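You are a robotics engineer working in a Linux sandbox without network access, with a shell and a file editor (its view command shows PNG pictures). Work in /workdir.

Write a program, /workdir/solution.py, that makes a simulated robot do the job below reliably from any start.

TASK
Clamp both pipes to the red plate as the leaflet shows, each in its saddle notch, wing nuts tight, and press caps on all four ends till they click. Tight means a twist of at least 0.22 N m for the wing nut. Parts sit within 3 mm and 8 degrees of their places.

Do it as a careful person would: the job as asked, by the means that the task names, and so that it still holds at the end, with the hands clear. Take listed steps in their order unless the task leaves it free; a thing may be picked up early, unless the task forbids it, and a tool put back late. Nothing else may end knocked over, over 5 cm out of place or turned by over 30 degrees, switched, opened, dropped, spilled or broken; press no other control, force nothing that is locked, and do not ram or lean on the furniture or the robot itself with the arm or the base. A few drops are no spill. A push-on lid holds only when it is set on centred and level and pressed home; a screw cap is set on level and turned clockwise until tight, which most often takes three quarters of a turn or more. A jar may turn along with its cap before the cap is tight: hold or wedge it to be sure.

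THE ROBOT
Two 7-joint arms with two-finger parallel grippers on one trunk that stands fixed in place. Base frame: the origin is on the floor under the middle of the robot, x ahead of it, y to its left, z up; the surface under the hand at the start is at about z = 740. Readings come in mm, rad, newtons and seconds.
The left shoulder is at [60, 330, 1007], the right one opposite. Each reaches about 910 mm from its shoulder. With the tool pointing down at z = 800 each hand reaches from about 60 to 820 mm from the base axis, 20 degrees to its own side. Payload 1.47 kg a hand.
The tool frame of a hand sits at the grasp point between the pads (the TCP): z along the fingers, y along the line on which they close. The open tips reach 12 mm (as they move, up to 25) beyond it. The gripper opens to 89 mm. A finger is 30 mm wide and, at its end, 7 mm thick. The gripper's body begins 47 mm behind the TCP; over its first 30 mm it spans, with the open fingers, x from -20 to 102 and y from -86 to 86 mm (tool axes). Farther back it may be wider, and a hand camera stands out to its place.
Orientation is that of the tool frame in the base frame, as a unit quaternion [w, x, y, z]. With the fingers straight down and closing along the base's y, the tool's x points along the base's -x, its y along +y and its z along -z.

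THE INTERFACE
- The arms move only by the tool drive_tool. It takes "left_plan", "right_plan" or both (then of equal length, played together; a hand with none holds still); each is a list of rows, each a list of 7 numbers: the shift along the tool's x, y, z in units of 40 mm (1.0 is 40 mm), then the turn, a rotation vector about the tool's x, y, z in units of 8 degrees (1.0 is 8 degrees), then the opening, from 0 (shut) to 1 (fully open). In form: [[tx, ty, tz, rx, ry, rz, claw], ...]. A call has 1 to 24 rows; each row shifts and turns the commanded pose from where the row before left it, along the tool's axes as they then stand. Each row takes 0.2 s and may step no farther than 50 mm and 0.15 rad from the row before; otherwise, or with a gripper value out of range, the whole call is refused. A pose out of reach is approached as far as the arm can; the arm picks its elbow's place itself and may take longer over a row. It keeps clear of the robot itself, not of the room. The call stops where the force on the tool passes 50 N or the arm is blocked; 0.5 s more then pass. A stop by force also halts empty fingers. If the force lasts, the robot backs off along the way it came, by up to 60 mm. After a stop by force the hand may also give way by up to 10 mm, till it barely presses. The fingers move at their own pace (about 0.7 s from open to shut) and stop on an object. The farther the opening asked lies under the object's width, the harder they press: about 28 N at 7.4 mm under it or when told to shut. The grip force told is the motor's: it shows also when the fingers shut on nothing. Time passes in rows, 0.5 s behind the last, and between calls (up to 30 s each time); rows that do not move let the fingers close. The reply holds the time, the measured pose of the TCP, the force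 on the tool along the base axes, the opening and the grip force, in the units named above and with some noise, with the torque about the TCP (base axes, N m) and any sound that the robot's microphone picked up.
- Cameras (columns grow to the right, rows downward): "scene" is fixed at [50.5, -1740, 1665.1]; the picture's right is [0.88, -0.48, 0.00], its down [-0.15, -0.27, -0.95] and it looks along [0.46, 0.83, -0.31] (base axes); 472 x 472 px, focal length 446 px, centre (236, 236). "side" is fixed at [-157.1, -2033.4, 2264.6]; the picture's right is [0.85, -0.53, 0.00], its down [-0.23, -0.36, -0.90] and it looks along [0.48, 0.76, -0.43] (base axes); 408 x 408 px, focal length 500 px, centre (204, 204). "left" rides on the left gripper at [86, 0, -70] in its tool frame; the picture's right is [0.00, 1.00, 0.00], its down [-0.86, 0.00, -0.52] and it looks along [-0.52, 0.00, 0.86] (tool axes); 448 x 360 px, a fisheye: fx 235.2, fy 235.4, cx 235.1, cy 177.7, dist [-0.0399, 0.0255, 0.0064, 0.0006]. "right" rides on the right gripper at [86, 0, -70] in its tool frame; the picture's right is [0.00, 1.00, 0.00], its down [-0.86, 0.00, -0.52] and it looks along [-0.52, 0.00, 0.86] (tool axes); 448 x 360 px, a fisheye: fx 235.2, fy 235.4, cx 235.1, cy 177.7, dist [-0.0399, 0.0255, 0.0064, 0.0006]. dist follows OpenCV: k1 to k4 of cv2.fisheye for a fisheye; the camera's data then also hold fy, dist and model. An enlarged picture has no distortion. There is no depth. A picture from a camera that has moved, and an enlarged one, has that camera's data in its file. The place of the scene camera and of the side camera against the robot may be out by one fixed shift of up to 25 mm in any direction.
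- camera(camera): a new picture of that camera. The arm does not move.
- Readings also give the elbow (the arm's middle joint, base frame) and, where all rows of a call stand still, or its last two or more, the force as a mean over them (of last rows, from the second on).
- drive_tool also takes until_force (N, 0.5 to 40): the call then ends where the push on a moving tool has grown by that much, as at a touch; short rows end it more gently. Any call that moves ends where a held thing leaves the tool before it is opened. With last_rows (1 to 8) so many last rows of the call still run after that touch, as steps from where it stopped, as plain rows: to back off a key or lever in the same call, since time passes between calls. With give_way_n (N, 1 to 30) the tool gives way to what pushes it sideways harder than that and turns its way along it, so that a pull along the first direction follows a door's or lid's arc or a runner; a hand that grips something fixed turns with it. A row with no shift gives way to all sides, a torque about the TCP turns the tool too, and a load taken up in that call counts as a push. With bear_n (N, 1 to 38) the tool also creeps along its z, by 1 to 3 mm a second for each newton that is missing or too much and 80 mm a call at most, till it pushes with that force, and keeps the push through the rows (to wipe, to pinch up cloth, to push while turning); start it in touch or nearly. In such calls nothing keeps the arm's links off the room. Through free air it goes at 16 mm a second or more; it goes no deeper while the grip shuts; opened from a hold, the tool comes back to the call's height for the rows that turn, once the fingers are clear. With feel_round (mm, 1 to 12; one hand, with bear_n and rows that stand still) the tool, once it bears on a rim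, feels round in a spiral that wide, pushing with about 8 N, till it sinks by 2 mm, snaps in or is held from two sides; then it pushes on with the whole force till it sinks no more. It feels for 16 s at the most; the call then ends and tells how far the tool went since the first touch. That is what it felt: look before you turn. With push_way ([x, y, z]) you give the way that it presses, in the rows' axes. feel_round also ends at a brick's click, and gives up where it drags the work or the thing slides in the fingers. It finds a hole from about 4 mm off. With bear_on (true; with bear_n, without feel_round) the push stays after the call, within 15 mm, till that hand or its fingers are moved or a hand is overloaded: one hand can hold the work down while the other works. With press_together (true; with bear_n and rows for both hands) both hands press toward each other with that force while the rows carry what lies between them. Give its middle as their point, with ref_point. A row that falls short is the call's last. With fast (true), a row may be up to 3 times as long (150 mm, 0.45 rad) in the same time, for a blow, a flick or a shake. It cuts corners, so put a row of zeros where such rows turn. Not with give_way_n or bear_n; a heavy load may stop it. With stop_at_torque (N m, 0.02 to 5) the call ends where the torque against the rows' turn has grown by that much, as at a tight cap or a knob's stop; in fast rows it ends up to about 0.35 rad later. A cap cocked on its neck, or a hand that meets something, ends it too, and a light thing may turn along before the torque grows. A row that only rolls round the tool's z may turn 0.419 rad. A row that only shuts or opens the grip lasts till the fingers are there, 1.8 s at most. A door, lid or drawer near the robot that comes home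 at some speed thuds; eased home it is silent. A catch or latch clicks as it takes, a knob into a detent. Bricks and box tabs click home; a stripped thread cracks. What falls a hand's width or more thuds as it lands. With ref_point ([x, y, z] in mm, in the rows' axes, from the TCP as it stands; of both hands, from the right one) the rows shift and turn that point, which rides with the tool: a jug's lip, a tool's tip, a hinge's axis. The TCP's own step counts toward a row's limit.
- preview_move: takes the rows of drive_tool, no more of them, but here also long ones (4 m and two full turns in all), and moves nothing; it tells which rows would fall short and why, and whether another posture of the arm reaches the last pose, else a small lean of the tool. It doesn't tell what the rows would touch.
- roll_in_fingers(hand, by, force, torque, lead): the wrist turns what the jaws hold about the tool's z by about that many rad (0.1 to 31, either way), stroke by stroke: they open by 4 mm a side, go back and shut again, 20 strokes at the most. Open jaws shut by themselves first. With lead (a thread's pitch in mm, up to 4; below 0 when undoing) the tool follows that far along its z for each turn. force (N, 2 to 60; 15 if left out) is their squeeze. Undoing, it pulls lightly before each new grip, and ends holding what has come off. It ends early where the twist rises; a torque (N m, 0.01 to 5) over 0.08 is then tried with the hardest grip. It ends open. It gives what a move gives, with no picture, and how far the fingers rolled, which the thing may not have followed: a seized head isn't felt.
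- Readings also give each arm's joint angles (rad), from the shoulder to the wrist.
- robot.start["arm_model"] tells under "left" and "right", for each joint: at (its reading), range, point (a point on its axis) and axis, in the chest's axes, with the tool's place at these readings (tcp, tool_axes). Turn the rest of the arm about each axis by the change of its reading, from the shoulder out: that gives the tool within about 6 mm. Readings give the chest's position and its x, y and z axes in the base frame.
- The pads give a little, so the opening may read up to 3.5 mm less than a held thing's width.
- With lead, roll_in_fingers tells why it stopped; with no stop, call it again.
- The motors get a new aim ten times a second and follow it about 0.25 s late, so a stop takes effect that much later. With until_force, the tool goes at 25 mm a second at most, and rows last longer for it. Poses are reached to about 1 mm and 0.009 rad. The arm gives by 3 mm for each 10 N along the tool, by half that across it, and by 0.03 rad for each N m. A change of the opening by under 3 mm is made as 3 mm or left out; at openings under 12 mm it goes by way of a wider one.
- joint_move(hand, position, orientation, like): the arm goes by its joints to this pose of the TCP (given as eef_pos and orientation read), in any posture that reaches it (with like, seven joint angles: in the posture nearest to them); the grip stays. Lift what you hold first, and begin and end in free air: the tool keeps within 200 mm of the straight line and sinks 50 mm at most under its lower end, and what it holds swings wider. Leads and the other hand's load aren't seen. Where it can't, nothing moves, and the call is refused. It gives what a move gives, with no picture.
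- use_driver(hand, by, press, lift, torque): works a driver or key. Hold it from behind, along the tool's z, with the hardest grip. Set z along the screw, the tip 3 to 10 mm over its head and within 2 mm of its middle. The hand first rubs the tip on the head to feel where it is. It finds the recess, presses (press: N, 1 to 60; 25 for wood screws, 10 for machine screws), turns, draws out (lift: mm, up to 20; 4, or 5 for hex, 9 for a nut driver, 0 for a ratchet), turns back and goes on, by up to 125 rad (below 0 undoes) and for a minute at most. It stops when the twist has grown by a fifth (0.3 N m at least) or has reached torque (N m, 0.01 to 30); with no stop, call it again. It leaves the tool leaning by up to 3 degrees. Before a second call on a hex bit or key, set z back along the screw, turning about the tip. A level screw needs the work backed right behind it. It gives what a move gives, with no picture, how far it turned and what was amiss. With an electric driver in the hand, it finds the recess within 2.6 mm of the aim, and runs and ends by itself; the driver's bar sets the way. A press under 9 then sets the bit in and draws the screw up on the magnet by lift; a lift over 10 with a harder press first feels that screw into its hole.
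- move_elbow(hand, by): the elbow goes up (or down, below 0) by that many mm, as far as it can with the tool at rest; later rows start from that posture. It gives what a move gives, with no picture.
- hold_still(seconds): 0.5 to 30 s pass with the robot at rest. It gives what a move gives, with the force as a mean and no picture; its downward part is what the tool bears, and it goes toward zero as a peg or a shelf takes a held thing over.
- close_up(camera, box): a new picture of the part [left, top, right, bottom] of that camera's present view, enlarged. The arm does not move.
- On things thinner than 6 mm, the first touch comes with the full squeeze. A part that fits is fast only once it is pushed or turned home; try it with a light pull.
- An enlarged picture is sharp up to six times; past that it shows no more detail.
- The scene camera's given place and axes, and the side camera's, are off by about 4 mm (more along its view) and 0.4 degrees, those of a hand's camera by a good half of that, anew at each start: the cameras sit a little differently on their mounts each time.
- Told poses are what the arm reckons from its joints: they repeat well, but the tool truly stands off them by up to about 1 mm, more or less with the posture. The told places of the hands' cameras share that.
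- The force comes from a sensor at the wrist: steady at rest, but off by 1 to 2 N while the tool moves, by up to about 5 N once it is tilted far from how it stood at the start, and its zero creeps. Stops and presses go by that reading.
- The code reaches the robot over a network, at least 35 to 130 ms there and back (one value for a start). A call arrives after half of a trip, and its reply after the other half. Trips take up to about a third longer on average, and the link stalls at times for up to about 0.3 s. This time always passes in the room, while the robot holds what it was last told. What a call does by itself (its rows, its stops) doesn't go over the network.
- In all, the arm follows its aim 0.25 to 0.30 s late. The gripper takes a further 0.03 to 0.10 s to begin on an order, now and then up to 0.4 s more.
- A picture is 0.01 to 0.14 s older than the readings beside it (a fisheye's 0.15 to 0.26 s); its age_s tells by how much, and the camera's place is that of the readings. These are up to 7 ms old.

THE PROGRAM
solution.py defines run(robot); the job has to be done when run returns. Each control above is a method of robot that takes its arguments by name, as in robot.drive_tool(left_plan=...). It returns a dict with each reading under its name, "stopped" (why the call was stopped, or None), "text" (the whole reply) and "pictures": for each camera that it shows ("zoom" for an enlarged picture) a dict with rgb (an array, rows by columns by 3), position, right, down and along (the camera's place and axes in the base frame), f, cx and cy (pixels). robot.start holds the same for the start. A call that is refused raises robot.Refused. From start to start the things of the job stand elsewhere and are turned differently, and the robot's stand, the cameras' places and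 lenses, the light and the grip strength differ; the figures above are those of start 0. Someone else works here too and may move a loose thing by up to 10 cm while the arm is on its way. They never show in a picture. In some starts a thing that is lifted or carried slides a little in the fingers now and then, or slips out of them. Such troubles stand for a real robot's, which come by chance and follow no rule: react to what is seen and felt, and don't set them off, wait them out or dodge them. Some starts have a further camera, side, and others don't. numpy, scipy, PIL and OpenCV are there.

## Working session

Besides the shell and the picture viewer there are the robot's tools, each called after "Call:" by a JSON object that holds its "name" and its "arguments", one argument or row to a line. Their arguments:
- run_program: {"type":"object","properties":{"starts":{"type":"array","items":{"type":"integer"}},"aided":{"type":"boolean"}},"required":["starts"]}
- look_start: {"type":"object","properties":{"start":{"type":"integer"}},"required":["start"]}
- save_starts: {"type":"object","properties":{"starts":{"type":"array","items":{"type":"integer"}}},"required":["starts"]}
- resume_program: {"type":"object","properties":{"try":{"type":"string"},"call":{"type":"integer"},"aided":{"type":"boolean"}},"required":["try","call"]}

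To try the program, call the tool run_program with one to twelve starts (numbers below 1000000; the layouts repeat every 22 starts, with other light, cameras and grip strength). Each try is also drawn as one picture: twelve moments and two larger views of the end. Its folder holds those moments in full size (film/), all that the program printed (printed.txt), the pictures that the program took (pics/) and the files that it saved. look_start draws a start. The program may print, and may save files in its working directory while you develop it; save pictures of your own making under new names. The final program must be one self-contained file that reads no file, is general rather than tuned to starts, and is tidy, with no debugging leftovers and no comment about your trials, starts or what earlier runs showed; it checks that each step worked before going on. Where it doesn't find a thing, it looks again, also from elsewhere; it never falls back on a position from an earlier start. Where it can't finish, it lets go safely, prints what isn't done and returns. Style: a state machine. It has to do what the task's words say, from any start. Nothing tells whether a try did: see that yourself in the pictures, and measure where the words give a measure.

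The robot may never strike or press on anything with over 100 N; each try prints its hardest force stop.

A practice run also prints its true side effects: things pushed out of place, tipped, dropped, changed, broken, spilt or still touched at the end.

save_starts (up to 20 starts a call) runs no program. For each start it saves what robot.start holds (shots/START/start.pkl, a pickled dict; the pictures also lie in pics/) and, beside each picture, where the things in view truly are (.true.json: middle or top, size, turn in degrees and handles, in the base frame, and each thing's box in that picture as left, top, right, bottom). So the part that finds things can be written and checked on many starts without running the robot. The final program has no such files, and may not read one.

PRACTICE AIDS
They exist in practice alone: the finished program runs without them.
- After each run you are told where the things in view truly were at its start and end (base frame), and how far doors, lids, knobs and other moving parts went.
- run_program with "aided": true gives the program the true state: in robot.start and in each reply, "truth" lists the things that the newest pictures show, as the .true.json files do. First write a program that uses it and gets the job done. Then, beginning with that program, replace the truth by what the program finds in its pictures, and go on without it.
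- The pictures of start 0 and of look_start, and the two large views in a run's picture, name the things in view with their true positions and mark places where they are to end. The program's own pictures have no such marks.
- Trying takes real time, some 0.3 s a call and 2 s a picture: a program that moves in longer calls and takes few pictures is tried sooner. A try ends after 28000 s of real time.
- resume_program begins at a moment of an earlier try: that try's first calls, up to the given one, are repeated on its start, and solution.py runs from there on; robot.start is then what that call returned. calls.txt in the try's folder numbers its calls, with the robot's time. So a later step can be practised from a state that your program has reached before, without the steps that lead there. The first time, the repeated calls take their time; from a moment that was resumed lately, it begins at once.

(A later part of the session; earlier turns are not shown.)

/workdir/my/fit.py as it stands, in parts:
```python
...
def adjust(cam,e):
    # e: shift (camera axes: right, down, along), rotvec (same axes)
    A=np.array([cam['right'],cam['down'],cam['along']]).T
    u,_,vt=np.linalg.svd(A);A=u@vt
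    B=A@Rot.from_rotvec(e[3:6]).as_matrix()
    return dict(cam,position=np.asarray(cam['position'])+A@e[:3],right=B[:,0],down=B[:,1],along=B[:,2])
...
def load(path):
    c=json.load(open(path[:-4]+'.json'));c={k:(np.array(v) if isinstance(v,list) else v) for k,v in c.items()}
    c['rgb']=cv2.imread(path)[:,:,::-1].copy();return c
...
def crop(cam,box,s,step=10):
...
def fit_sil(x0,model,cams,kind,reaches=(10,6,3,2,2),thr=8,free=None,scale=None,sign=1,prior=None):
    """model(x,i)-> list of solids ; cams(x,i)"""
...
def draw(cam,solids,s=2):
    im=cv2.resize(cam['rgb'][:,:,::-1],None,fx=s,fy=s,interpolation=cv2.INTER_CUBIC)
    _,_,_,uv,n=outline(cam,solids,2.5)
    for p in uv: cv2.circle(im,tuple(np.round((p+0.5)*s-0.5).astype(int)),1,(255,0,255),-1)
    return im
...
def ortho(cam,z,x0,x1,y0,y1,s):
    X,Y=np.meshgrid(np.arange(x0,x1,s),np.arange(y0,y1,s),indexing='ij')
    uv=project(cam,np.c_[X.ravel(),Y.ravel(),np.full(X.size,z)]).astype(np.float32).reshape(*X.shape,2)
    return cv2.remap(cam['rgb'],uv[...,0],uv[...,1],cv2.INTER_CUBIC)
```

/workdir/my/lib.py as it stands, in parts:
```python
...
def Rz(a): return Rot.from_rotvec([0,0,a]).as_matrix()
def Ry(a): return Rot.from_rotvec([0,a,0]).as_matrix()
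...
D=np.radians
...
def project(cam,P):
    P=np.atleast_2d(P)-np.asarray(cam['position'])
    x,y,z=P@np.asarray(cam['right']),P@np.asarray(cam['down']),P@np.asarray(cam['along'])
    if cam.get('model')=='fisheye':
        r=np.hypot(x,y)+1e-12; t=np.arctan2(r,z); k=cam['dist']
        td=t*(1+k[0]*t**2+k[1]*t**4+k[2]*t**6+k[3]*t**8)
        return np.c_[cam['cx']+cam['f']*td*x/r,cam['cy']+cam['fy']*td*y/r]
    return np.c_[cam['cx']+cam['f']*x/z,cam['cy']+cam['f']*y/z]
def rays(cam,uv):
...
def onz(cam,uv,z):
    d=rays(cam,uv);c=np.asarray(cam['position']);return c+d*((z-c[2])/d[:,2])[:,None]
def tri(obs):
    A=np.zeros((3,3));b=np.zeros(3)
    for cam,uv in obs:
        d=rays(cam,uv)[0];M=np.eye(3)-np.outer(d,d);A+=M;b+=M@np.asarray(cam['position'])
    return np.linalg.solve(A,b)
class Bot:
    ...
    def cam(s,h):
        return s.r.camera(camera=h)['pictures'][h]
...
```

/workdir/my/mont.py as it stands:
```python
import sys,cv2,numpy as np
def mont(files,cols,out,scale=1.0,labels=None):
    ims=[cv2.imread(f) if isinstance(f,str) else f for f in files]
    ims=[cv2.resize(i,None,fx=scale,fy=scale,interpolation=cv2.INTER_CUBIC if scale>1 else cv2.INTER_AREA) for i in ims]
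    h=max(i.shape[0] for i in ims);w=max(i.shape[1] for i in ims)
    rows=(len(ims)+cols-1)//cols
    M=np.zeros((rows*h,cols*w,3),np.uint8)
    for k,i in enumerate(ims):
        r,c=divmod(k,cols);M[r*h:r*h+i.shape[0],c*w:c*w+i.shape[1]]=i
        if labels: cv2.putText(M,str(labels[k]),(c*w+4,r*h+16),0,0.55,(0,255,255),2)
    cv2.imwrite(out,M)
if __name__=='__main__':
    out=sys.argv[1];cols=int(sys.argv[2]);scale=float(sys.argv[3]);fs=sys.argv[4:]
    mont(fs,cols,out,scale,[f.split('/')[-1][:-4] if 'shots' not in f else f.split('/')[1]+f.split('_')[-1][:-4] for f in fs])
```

```bash
cd /workdir/my; cat > geo.py <<'E'
from fit import *
X=np.load('/workdir/my/cal4.npy');NG=13
def cal(cam,h,k0=0):
    k=2*k0+(h=='left');return adjust(dict(cam,cx=cam['cx']-0.3,cy=cam['cy']-0.4),X[NG+10*k+4:NG+10*k+10])
vr=[cal(x[1],'right') for x in pickle.load(open('/workdir/runs/005_start0/views_r.pkl','rb'))]
vl=[cal(x[1],'left') for x in pickle.load(open('/workdir/runs/005_start0/views_l.pkl','rb'))]
def r4(n,h): return cal(load(f'/workdir/runs/004_start0/pics/{n:03d}_zoom.png'),h)
def place(so,x,R=None):
    R=Rz(x[3]) if R is None else R;return [v@R.T+x[:3] for v in so]
E
cat > g1.py <<'E'
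from geo import *
def saddle(L,W,H,r,g,zc):
    a0=np.arcsin(np.clip((zc-H)/r,-1,1));ys=[(-L/2,H)]
    for c in(-g,g):
        for a in np.linspace(a0,np.pi-a0,9): ys.append((c-r*np.cos(a),zc-r*np.sin(a)))
    ys.append((L/2,H))
    return [np.array([[x,y,z] for x in(-W/2,W/2) for y,z in((a[0],0),(b[0],0),a,b)]) for a,b in zip(ys,ys[1:])]
low=[vl[3],vl[4],vl[5],vl[6],r4(42,'left')];up=[vl[7],vl[8],vl[9],vl[10]]
print(tri([(vl[3],(234,242)),(vl[4],(231,255)),(vl[5],(238,249)),(vl[6],(227,244))]),tri([(vl[7],(224,230)),(vl[8],(223,250)),(vl[9],(221,258)),(vl[10],(228,254))]))
def model(x,i):
    s=saddle(*x[8:])
    if i<5: return place(s,x[:4])
    return place([v*[1,1,-1]+[0,0,x[10]] for v in s],x[4:8])
x=[446,390,740,D(13),427,285,740,D(-96),68,28,15,7.3,20,15.5]
x,e=fit_sil(x,model,low+up,'green',(25,15,8,4,3,2));print(x,e)
mont([draw(c,model(x,i),1) for i,c in enumerate(low+up)],5,'a.png',0.8)
print(tri([(vl[3],(234-21,242))]+[(vl[4],(231-21,255))]))
for c,uv in((vl[3],[(213,242),(256,242)]),(vl[7],[(202,230),(245,230)])): print(np.linalg.norm(np.diff(onz(c,uv,x[2]+x[10]),axis=0)))
E
python3 g1.py
```

```text
[449.79 391.45 754.16] [427.08 283.05 754.6 ]
[449.96 391.81 740.99   0.24 427.08 282.93 741.16  -1.68  67.73  30.2   13.59   8.26  20.14  13.96] 0.6284596838023734
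[449.95 386.9  753.77]
9.004142702640802
8.949146410902182
```

View /workdir/my/a.png

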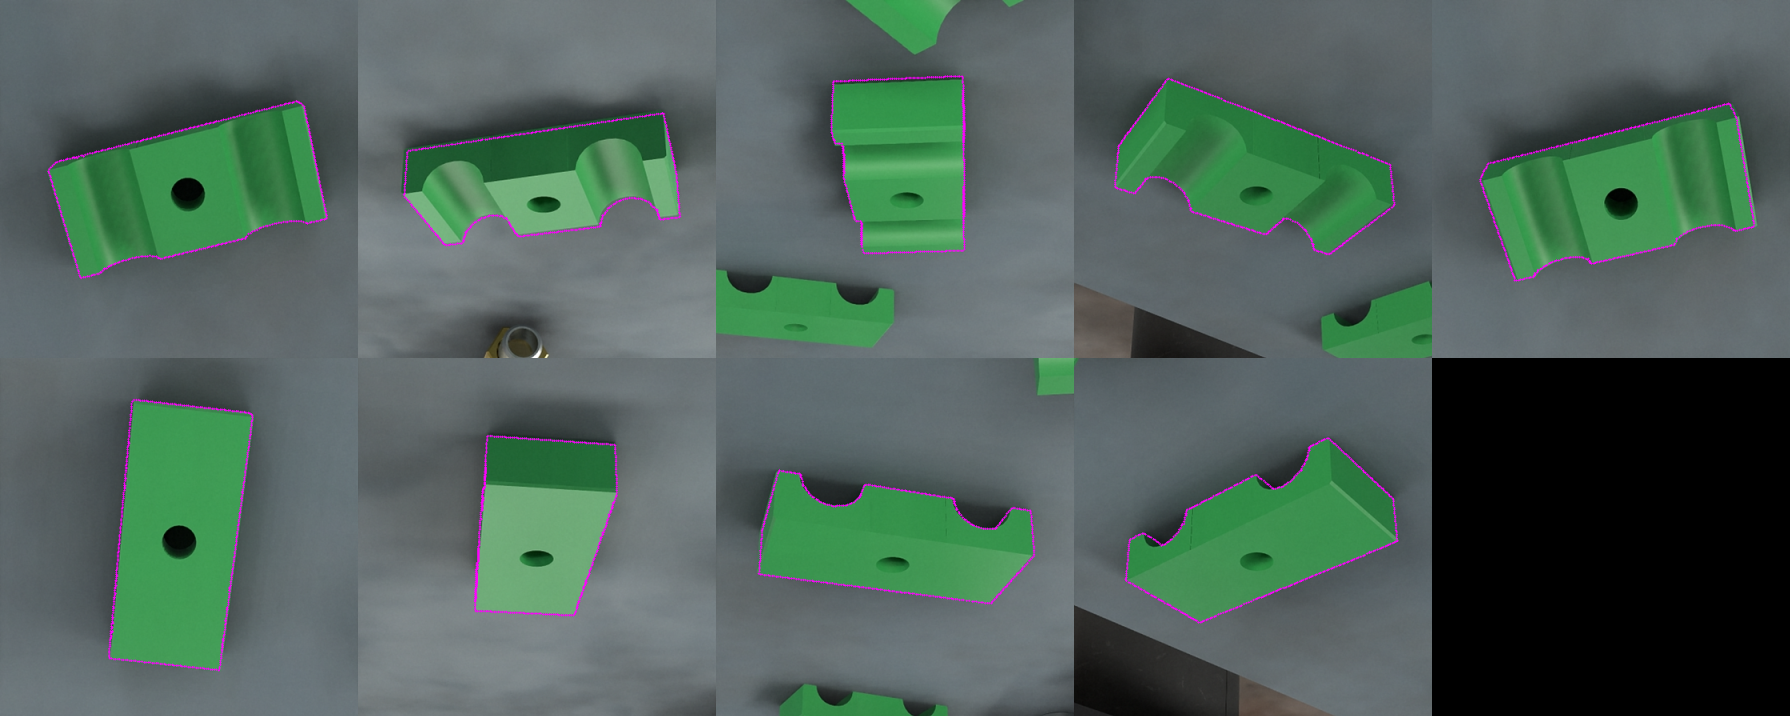

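```bash
cd /workdir/my; cat > g2.py <<'E'
from geo import *
n1=[vl[11],vl[12],vl[13],vl[14],r4(23,'right')];n2=r4(20,'right')
ims=[crop(vl[12],(100,130,400,330),3),crop(vl[14],(110,100,410,350),3),crop(n1[4],(100,130,350,360),3),crop(n2,(110,110,340,370),3)]
mont(ims,2,'a.png')
E
python3 g2.py
```

```text
(no output)
```

View /workdir/my/a.png

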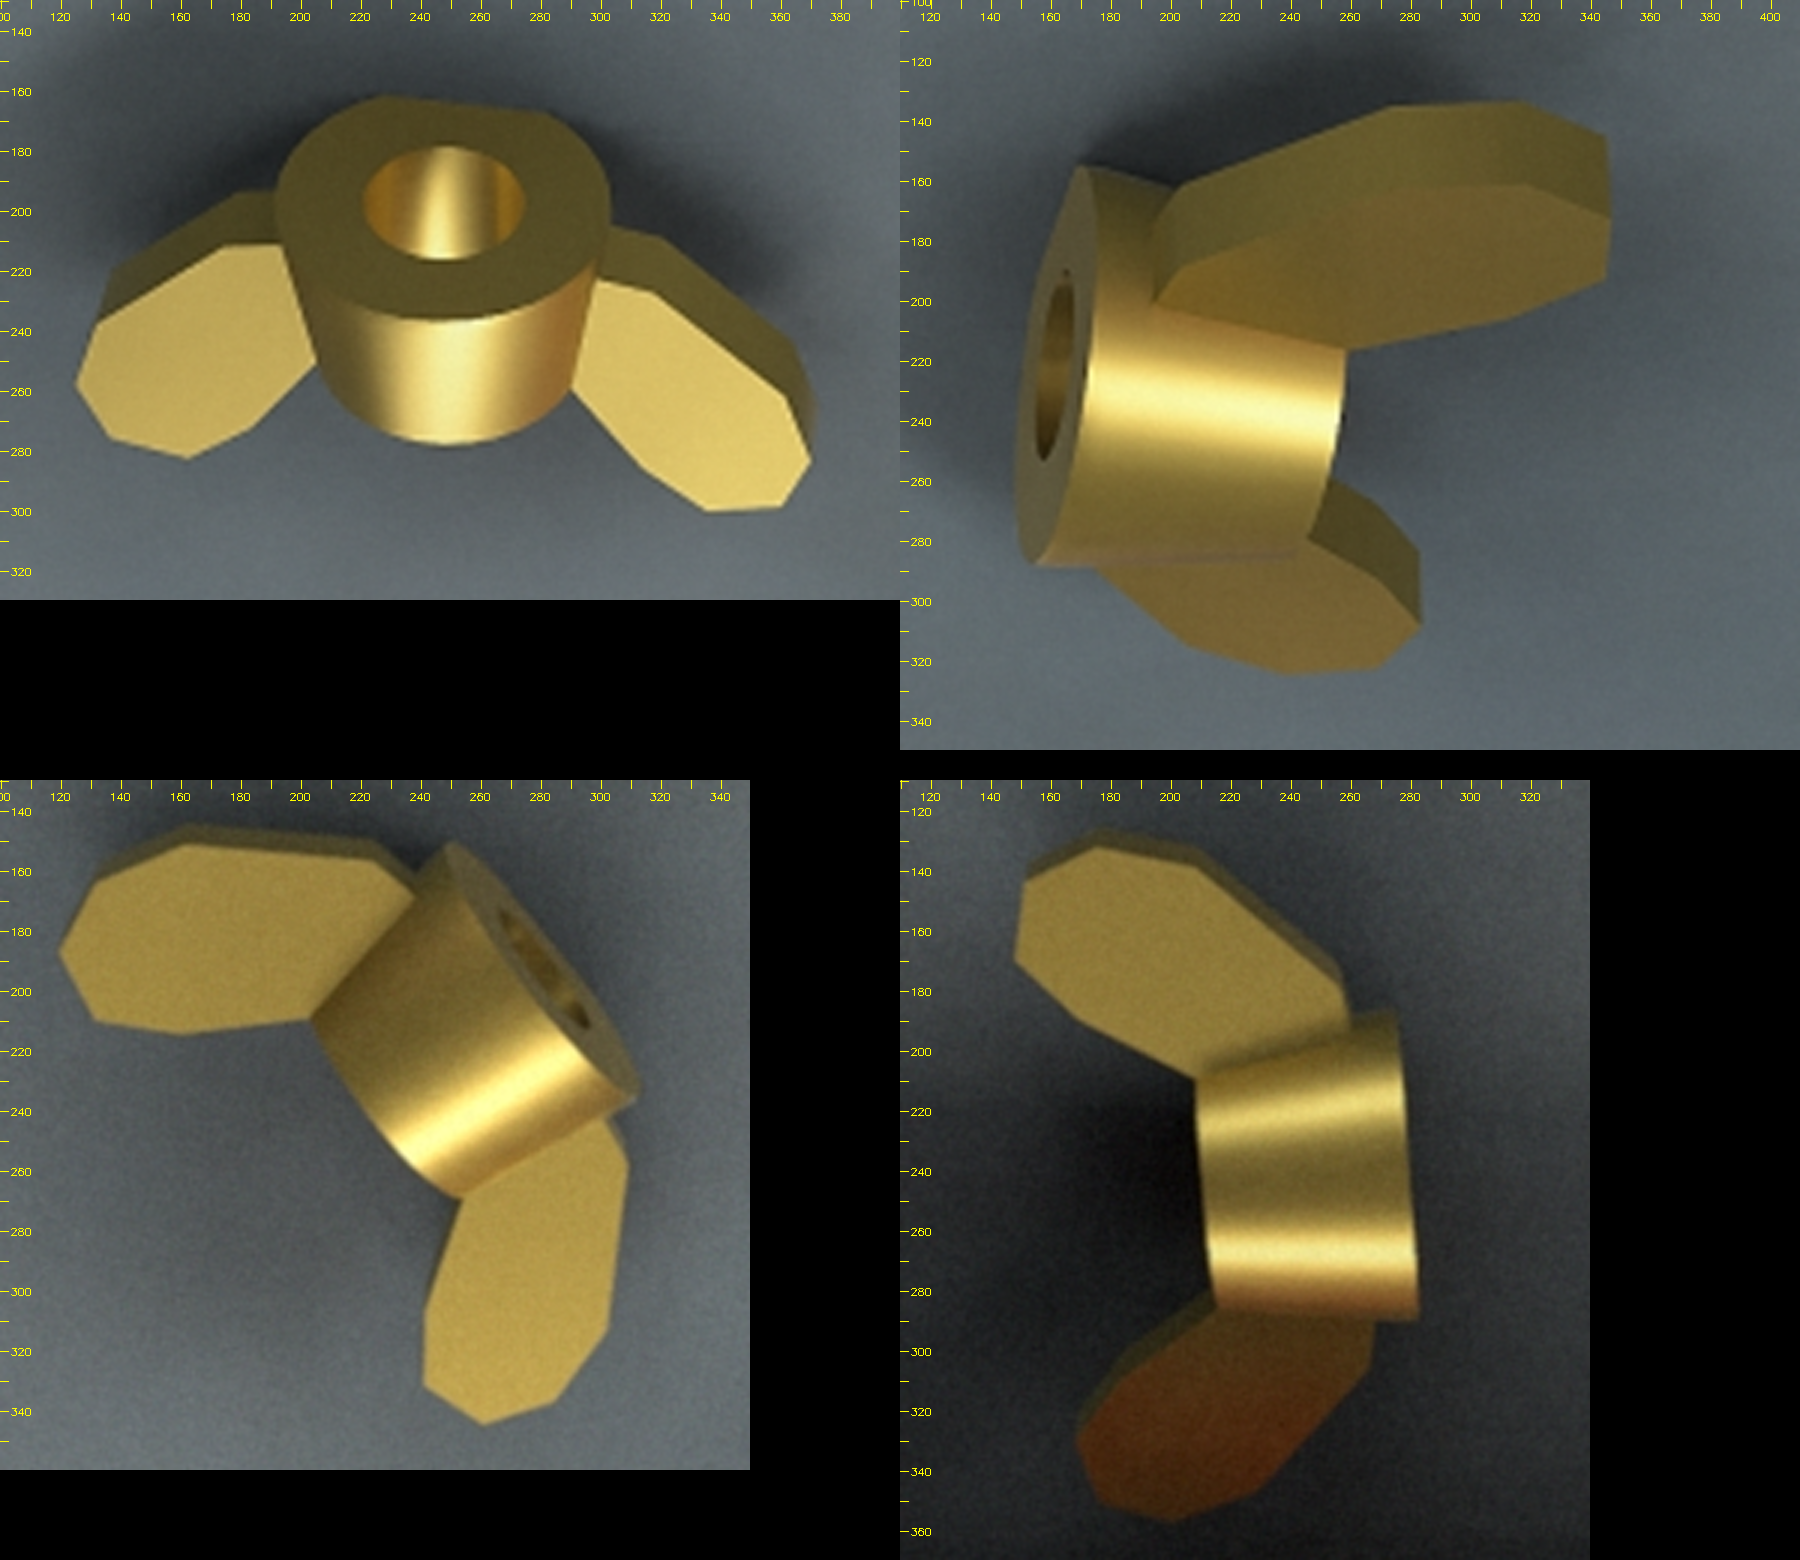

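```bash
cd /workdir/my; cat > g2.py <<'E'
from geo import *
n1=[vl[11],vl[12],vl[13],vl[14],r4(23,'right')]
base=tri([(vl[12],(248,197)),(vl[14],(162,223)),(vl[13],(202,212))]);print(base)
def cone(r0,r1,z0,z1,n=24):
    a=np.arange(n)*2*np.pi/n;return np.r_[np.c_[r0*np.cos(a),r0*np.sin(a),np.full(n,z0)],np.c_[r1*np.cos(a),r1*np.sin(a),np.full(n,z1)]]
def nut(g):
    w=np.reshape(g[4:],(-1,2));w=np.r_[w,[[g[1]-0.5,g[2]]]]
    return [cone(g[0],g[1],0,g[2])]+[np.array([[x,s*y,z] for x in(-g[3]/2,g[3]/2) for y,z in w]) for s in(1,-1)]
def RR(x): return Rz(x[3])@Ry(np.pi/2+x[4])@Rz(x[5])
def model(x,i):
    return place(nut(x[6:]),x[:3]+(0 if i<4 else np.array([-0.7,0.4,-0.3])),RR(x))
tips=tri([(vl[12],(162,282)),(vl[14],(347,192))]);print(tips)
c=n1[4];print(onz(c,[(119,187),(132,164),(162,151),(224,157),(238,168),(132,210),(160,215),(204,209),(261,345),(241,332)],745))
x=np.r_[base,D(-40),D(15),0, 8,6.3,10,4, 7.3,2.5,10,3.3,17,10,19.3,14.5,17.5,18.8,13.5,19.5,9.5,15.5]
x,e=fit_sil(x,model,n1,'yellow',(30,20,12,8,5),free=range(6));print(x,e)
x,e=fit_sil(x,model,n1,'yellow',(10,6,4,3,2));print(x[:3],np.degrees(x[3:6]),x[6:],e)
mont([draw(c,model(x,i),1) for i,c in enumerate(n1)],5,'a.png',0.8)
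E
python3 g2.py
```

```text
[425.46  43.27 748.2 ]
[434.46   7.67 732.66]
[[423.91  17.63 745.  ]
 [420.06  19.93 745.  ]
 [417.91  24.91 745.  ]
 [418.88  35.03 745.  ]
 [420.69  37.33 745.  ]
 [427.83  19.64 745.  ]
 [428.68  24.31 745.  ]
 [427.63  31.69 745.  ]
 [452.43  41.64 745.  ]
 [449.94  38.07 745.  ]]
[425.68  43.73 747.93  -0.9   -0.02  -0.03   8.     6.3   10.     4.     7.3    2.5   10.     3.3   17.    10.    19.3   14.5   17.5   18.8   13.5   19.5
   9.5   15.5 ] 2.6836932289515154
[425.35  43.35 748.93] [-49.66   1.97   1.72] [  8.72 -17.44  88.68   6.27   7.45   7.77  10.51   3.25  17.82  10.67  19.06  15.92  17.58  19.3   14.16  20.03  10.61  17.  ] 0.6957627274833555
```

View /workdir/my/a.png

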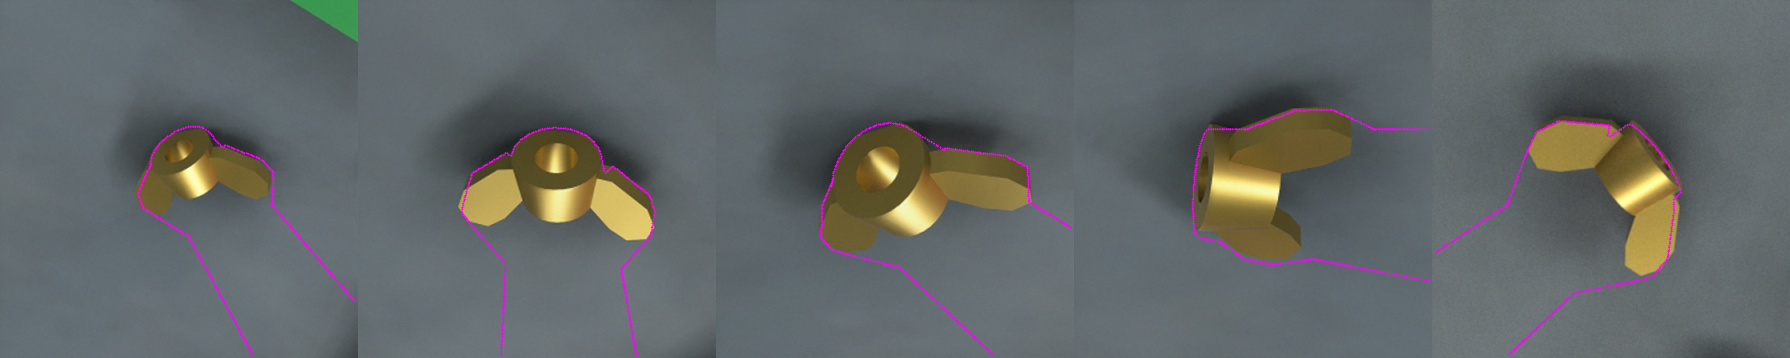

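```bash
cd /workdir/my; python3 - <<'E'
s=open('g2.py').read()
a=s.index("x=np.r_[base")
s=s[:a]+'''x=np.r_[base,D(-50),D(5),0, 8,6.5,10.5,4.5, 7.5,2.5,10.3,3.2,17.8,10.6,19.2,15.5,17.6,19.3,14,20,10.5,17]
x0=x.copy()
x,e=fit_sil(x,model,n1,'yellow',(20,12,8,5),free=range(6));print(x,e)
x,e=fit_sil(x,model,n1,'yellow',(10,8,6,4,3,2),prior=lambda z:(z-x0)[6:]*0.5);print(x[:3],np.degrees(x[3:6]),x[6:],e)
mont([draw(c,model(x,i),1) for i,c in enumerate(n1)],5,'a.png',0.8)
'''
open('g2.py','w').write(s)
E
python3 g2.py | tail -2
cat > g3.py <<'E'
from geo import *
def cone(r0,r1,z0,z1,n=24):
    a=np.arange(n)*2*np.pi/n;return np.r_[np.c_[r0*np.cos(a),r0*np.sin(a),np.full(n,z0)],np.c_[r1*np.cos(a),r1*np.sin(a),np.full(n,z1)]]
# caps
cs=[vr[25],vr[26],vr[27],r4(30,'right')]
print(tri([(cs[0],(114,222)),(cs[1],(125,204)),(cs[3],(135,192))]),tri([(cs[0],(326,232)),(cs[1],(333,245)),(cs[3],(306,201))]))
def model(x,i): return [cone(x[7],x[7],0,x[8])@(Rz(x[6])@Ry(np.pi/2)).T+x[k:k+3] for k in(0,3)]
x=np.r_[tri([(cs[0],(114,222)),(cs[1],(125,204)),(cs[3],(135,192))]),tri([(cs[0],(326,232)),(cs[1],(333,245)),(cs[3],(306,201))]),D(-3),10,22]
def feat2(cam,kind,_f=feat):
    if kind=='cap':
        a=cam['rgb'].astype(np.float32);return cv2.GaussianBlur(a[...,1]-a[...,2],(0,0),0.7)
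    return _f(cam,kind)
import fit;fit.feat=feat2
x,e=fit_sil(x,model,cs,'cap',(15,10,6,3,2));print('cap',x,e)
ims=[draw(c,model(x,i),1) for i,c in enumerate(cs)]
# cover
cs=[vr[22],vr[23],vr[24],r4(27,'right')]
h1=tri([(cs[0],(128,240)),(cs[1],(135,228)),(cs[3],(132,242))]);h2=tri([(cs[0],(277,243)),(cs[1],(271,264)),(cs[3],(280,251))]);print('cover holes',h1,h2)
c=cs[3];print(onz(c,[(82,130),(183,134),(178,337),(92,332),(118,242),(147,242)],h1[2]))
c=cs[0];print('edge',onz(c,[(120,183)],h1[2]));P=onz(c,[(120,183)],h1[2])[0];print(project(c,[P-[0,0,k] for k in (2,3,4,5)]))
print('rack',tri([(cs[0],(346,155)),(cs[1],(360,195))]),tri([(cs[0],(346,140)),(cs[1],(360,182))]))
# stud
tipv=[(vr[20],(235,353)),(vr[2],(234,266)),(vr[6],(236,266)),(vr[18],(210,272))];print('stud tip',tri(tipv))
c=vr[20];print(project(c,[[559.3,-83.7,z] for z in (769.7,795,800,805,810,815,820)]),project(c,[[559.3,-83.7+y,800] for y in (-4,4)]))
ims+=[crop(vr[20],(160,150,310,380),2),crop(vr[22],(60,130,360,320),1.5)]
mont(ims,3,'b.png')
mont([crop(vr[21],(20,70,448,350),3),crop(vr[3],(130,0,340,420),2)],2,'c.png')
E
python3 g3.py
```

```text
  10.5   17.  ] 2.1889147221747565
[425.24  43.52 748.23] [-49.21  -0.03   1.02] [ 8.39  7.28 11.18  4.38  7.45  2.81 10.92  3.4  17.79  9.95 19.28 15.06 17.87 19.52 14.19 20.04 10.71 17.17] 0.8732431651316981
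[ 406.86 -323.69  755.92] [ 408.79 -279.47  756.77]
cap [ 405.2  -323.34  758.1   407.8  -279.49  758.09   -0.06   10.48   19.08] 0.67019102582422
cover holes [ 422.44 -230.51  758.97] [ 425.59 -181.97  758.7 ]
[[ 387.68 -242.37  758.97]
 [ 388.76 -212.09  758.97]
 [ 458.   -216.2   758.97]
 [ 456.13 -246.87  758.97]
 [ 422.62 -234.63  758.97]
 [ 422.59 -225.07  758.97]]
edge [[ 388.61 -229.08  758.97]]
[[120.43 176.94]
 [120.65 173.93]
 [120.86 170.94]
 [121.08 167.95]]
rack [ 395.64 -163.94  745.08] [ 395.63 -163.54  739.73]
stud tip [558.94 -83.24 815.7 ]
[[238.47 156.07]
 [237.6  257.87]
 [237.41 279.14]
 [237.23 300.82]
 [237.04 322.91]
 [236.84 345.44]
 [236.65 368.41]] [[218.16 278.88]
 [256.67 279.4 ]]
```

View /workdir/my/a.png

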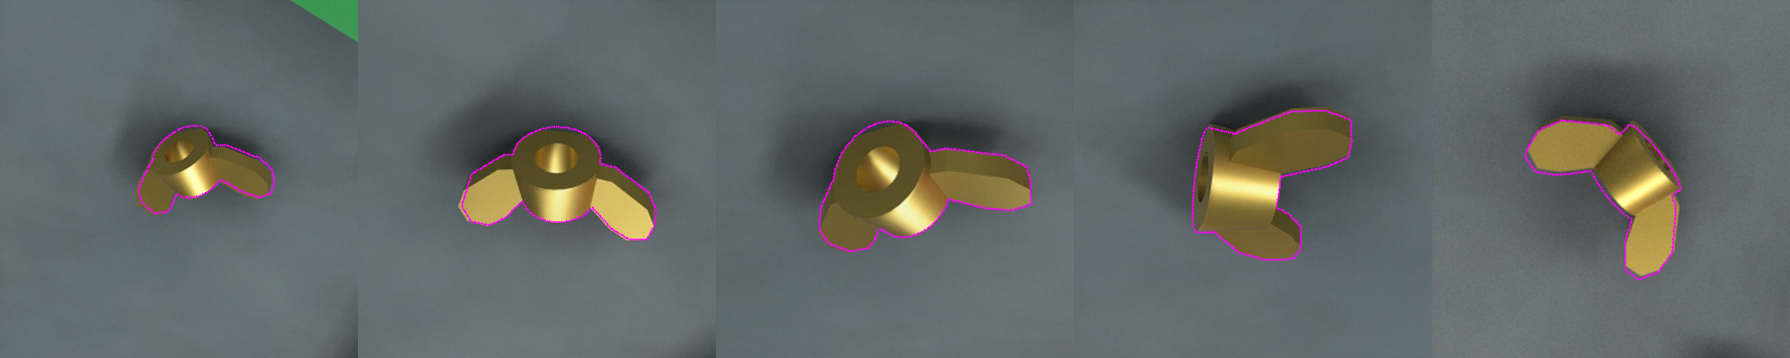

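View /workdir/my/b.png

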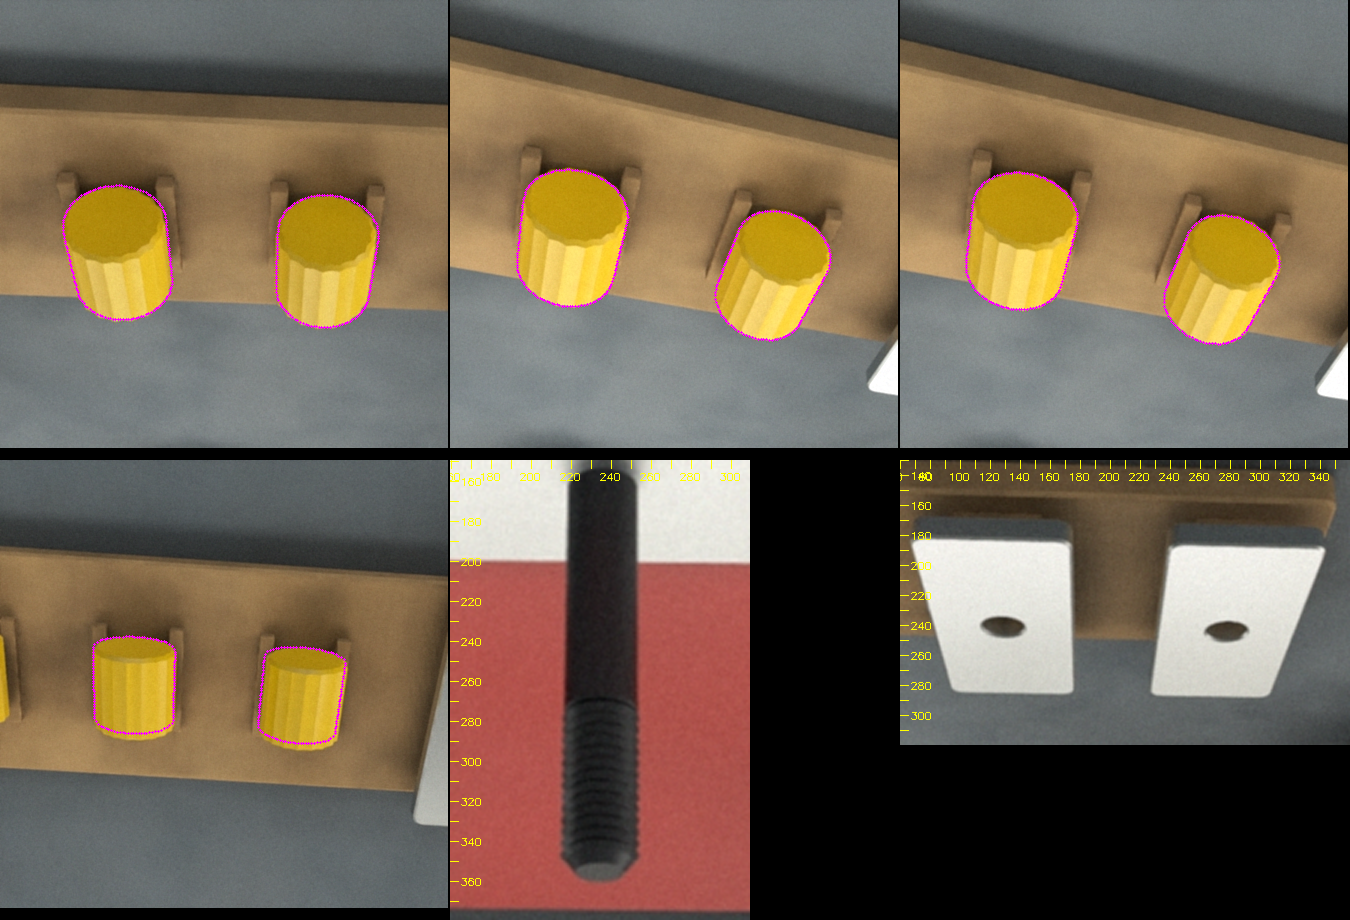

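View /workdir/my/c.png

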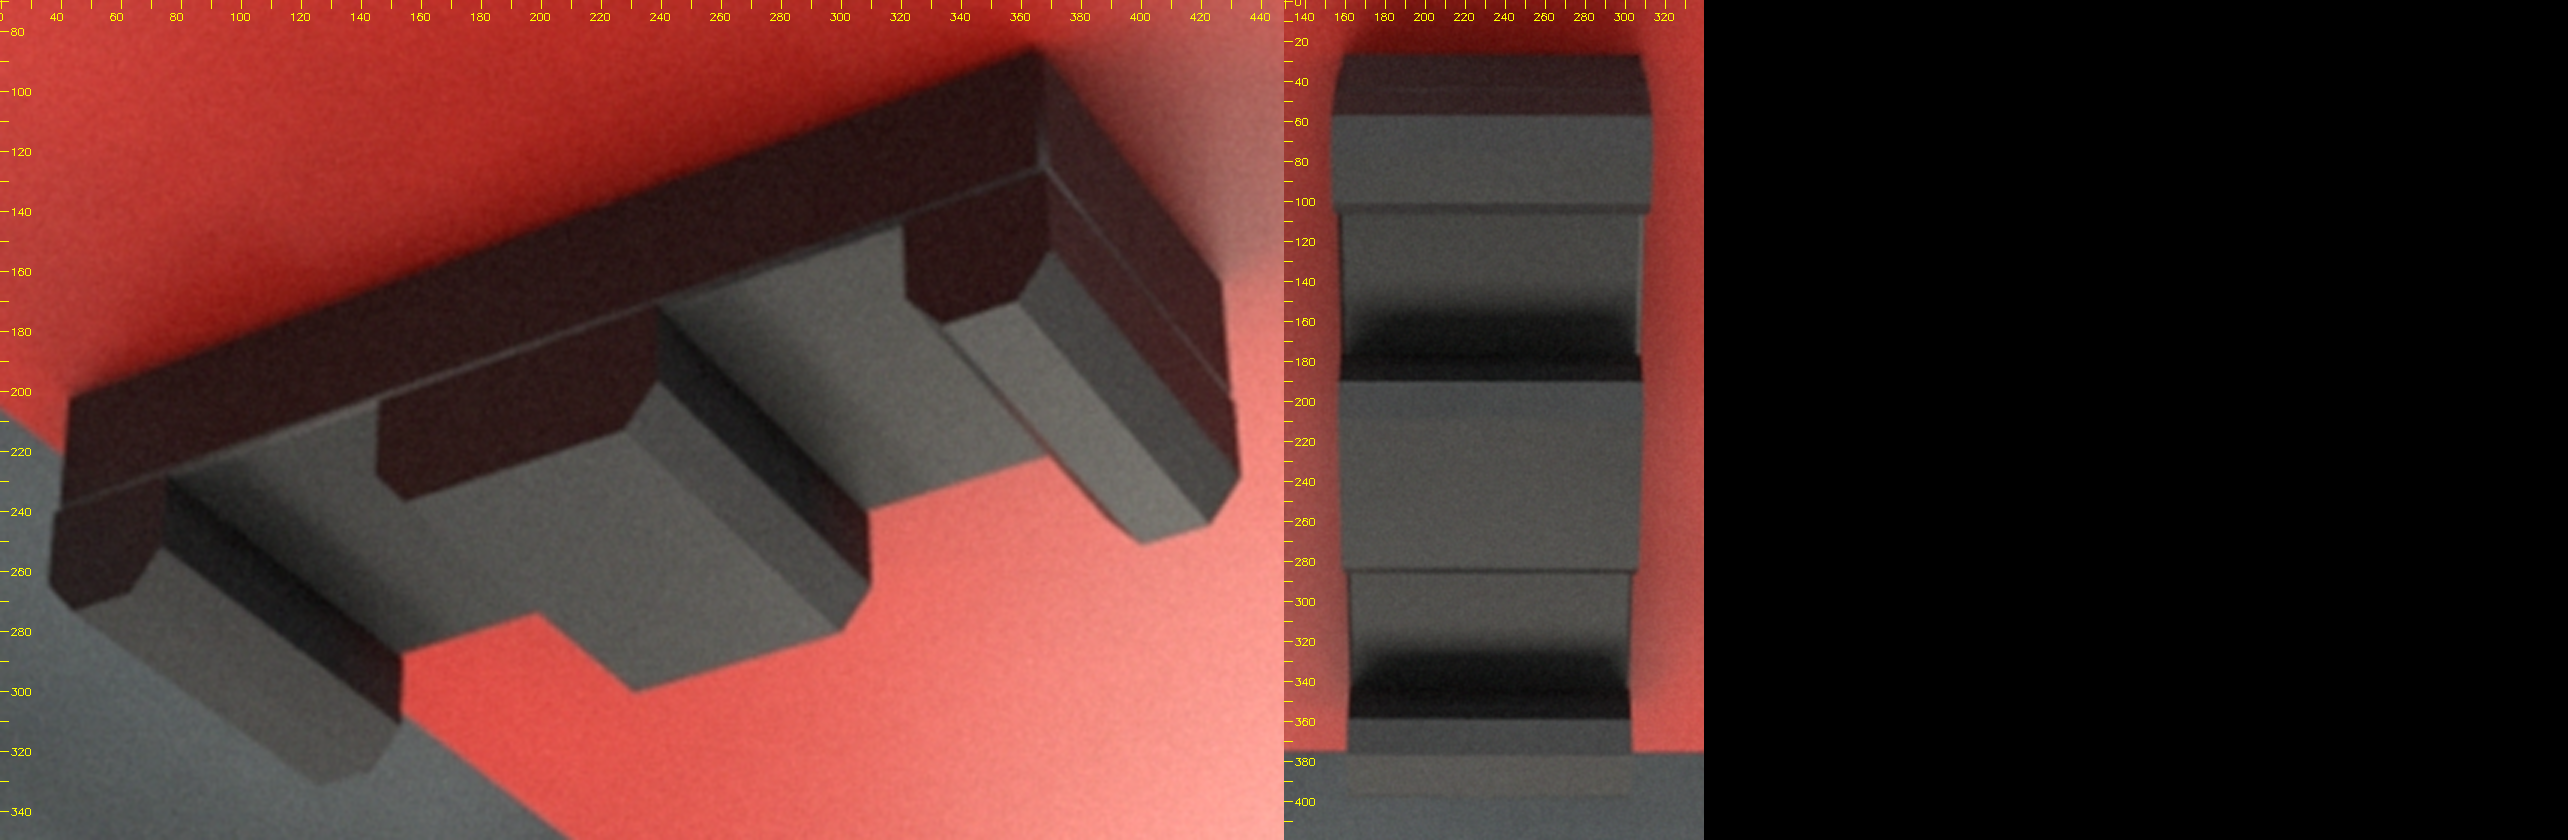

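```bash
cd /workdir/my; cat > g4.py <<'E'
from geo import *
P0=np.array([606.45,1.27,766.85])
c=vr[21]
print(onz(c,[(365,84),(43,203),(427,164)],P0[2])-P0)
y=onz(c,[(365,84),(43,203)],P0[2])[:,1].mean()
uv=[(367,125),(371,153),(359,170),(334,178),(322,169),(321,145),(239,172),(239,197),(228,213),(155,237),(145,228),(146,204),(75,229),(74,252),(63,267),(44,273),(36,264)]
d=rays(c,uv);print(c['position']+d*((y-c['position'][1])/d[:,1])[:,None]-P0)
ims=[]
for c,b in ((vr[28],(520,770,-380,-160)),(vr[29],(520,770,-380,-160)),(vl[0],(510,800,120,420)),(vl[1],(510,800,120,420))):
    o=ortho(c,750.5,*b,0.4)[:,:,::-1].copy()
    for k in range(0,800,50):cv2.line(o,(k,0),(k,8),(0,255,255));cv2.line(o,(0,k),(8,k),(0,255,255))
    ims.append(o)
mont(ims,2,'a.png')
E
python3 g4.py
```

```text
[[  4.01 -15.65   0.  ]
 [ 82.01 -14.64   0.  ]
 [  4.03  14.33   0.  ]]
[[  4.3  -15.14   9.23]
 [  3.82 -15.14  15.82]
 [  6.39 -15.14  18.71]
 [ 11.52 -15.14  18.67]
 [ 13.93 -15.14  15.77]
 [ 13.96 -15.14  10.21]
 [ 32.02 -15.14   9.97]
 [ 32.01 -15.14  15.89]
 [ 34.48 -15.14  18.78]
 [ 51.52 -15.14  18.83]
 [ 54.07 -15.14  15.86]
 [ 54.07 -15.14  10.03]
 [ 72.14 -15.14  10.23]
 [ 71.95 -15.14  15.98]
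 [ 74.59 -15.14  18.84]
 [ 79.6  -15.14  18.79]
 [ 82.02 -15.14  15.84]]
```

View /workdir/my/a.png

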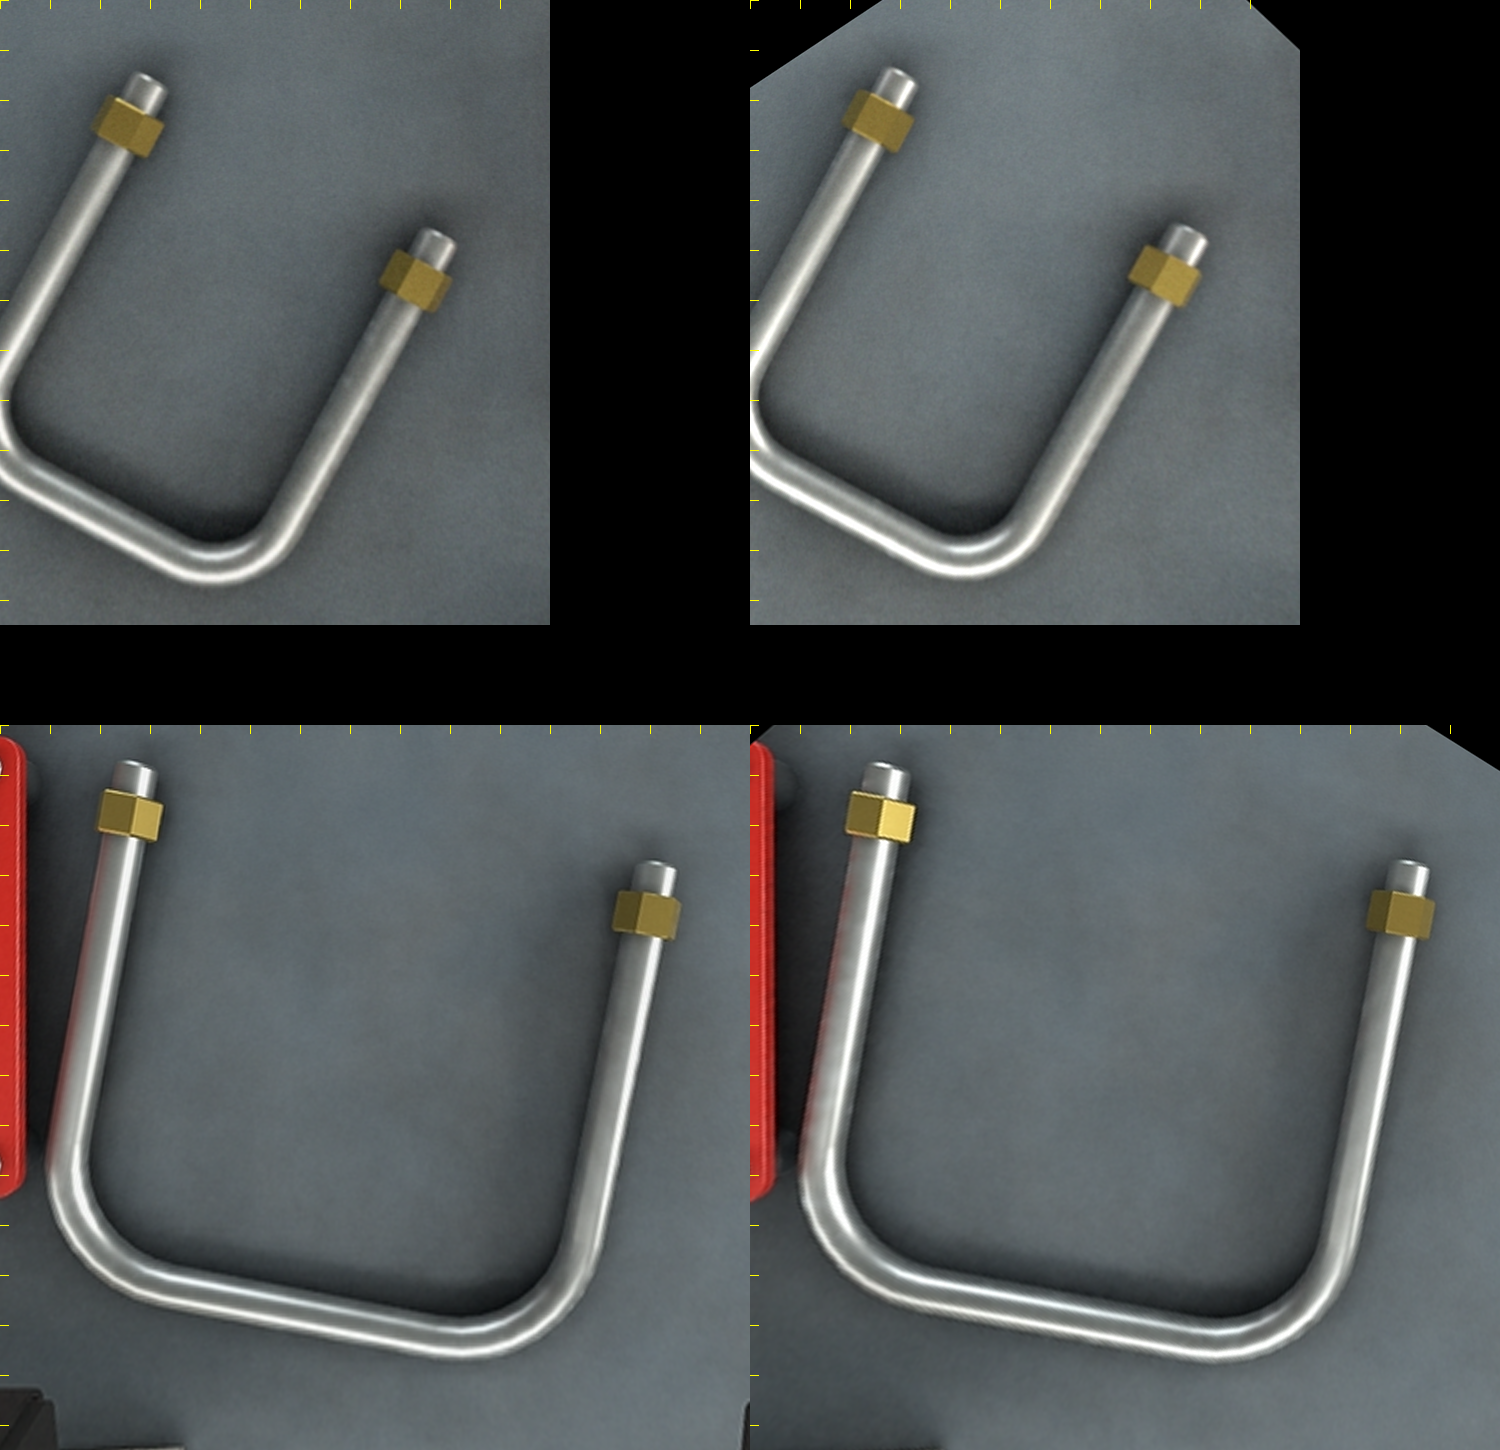

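```bash
cd /workdir/my; cat > g5.py <<'E'
from geo import *
def prism(r,x0,x1,n,ph=0):
    a=np.arange(n)*2*np.pi/n+ph;return np.array([[x,r*np.cos(b),r*np.sin(b)] for x in(x0,x1) for b in a])
# pipe frame: origin between the hex middles, x toward the bend
def hexes(h,r,l): return [prism(r,-l/2,l/2,6)+[0,s*h,0] for s in(1,-1)]
def tube(h,L,rb,r,tip):
    path=[(-tip,-h,0),(L-rb,-h,0)]
    for a in np.linspace(0,np.pi/2,6)[1:]: path.append((L-rb+rb*np.sin(a),-h+rb-rb*np.cos(a),a))
    path+=[(x,-y,np.pi-a) for x,y,a in path[::-1]]
    b=np.arange(16)*np.pi/8
    rings=[np.c_[x-r*np.cos(b)*np.sin(a),y+r*np.cos(b)*np.cos(a),r*np.sin(b)] for x,y,a in path]
    return [np.r_[a,b] for a,b in zip(rings,rings[1:])]
ims=[]
for cams,A,B,L,rb in (([vr[28],vr[29],vr[30],r4(33,'right')],(520+126*.4,-380+127*.4),(520+280*.4,-380+416*.4),172,25),([vl[0],vl[1],vl[2],r4(45,'left')],(510+90*.4,120+130*.4),(510+190*.4,120+647*.4),195,40)):
    A=np.array(A);B=np.array(B);d=B-A;x=np.r_[(A+B)/2,752,np.arctan2(d[1],d[0])-np.pi/2,np.hypot(*d)/2,13,17]
    model=lambda x,i:place(hexes(*x[4:]),x)
    x,e=fit_sil(x,model,cams,'yellow',(12,8,5,3,2));print('hex',x,e)
    hx=x.copy()
    def m2(y,i): return place(tube(hx[4],*y[:4]),hx,Rz(hx[3]+y[5])@Ry(y[4]))
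    y0=np.array([L,rb,8,22,0.015,0]);y,e=fit_sil(y0,m2,cams,'light',(10,6,4,3,2),sign=0,thr=5,prior=lambda z:(z-y0)*[0,0,1,0,300,300]);print('tube',y,e)
    ims+=[draw(cams[i],m2(y,i)+model(x,i),1.3) for i in (0,1,3)]
mont(ims,3,'a.png')
E
python3 g5.py
```

```text
hex [ 599.68 -271.51  749.57   -0.5    65.02   12.85   15.14] 0.5126719837795654
tube [159.87  47.82   7.94  20.14  -0.    -0.01] 1.0819562128442257
hex [566.89 275.45 754.19  -0.18 104.82  12.69  14.72] 0.4967472674722503
tube [180.65  50.59   5.81  20.75   0.    -0.  ] 0.7524174218096601
```

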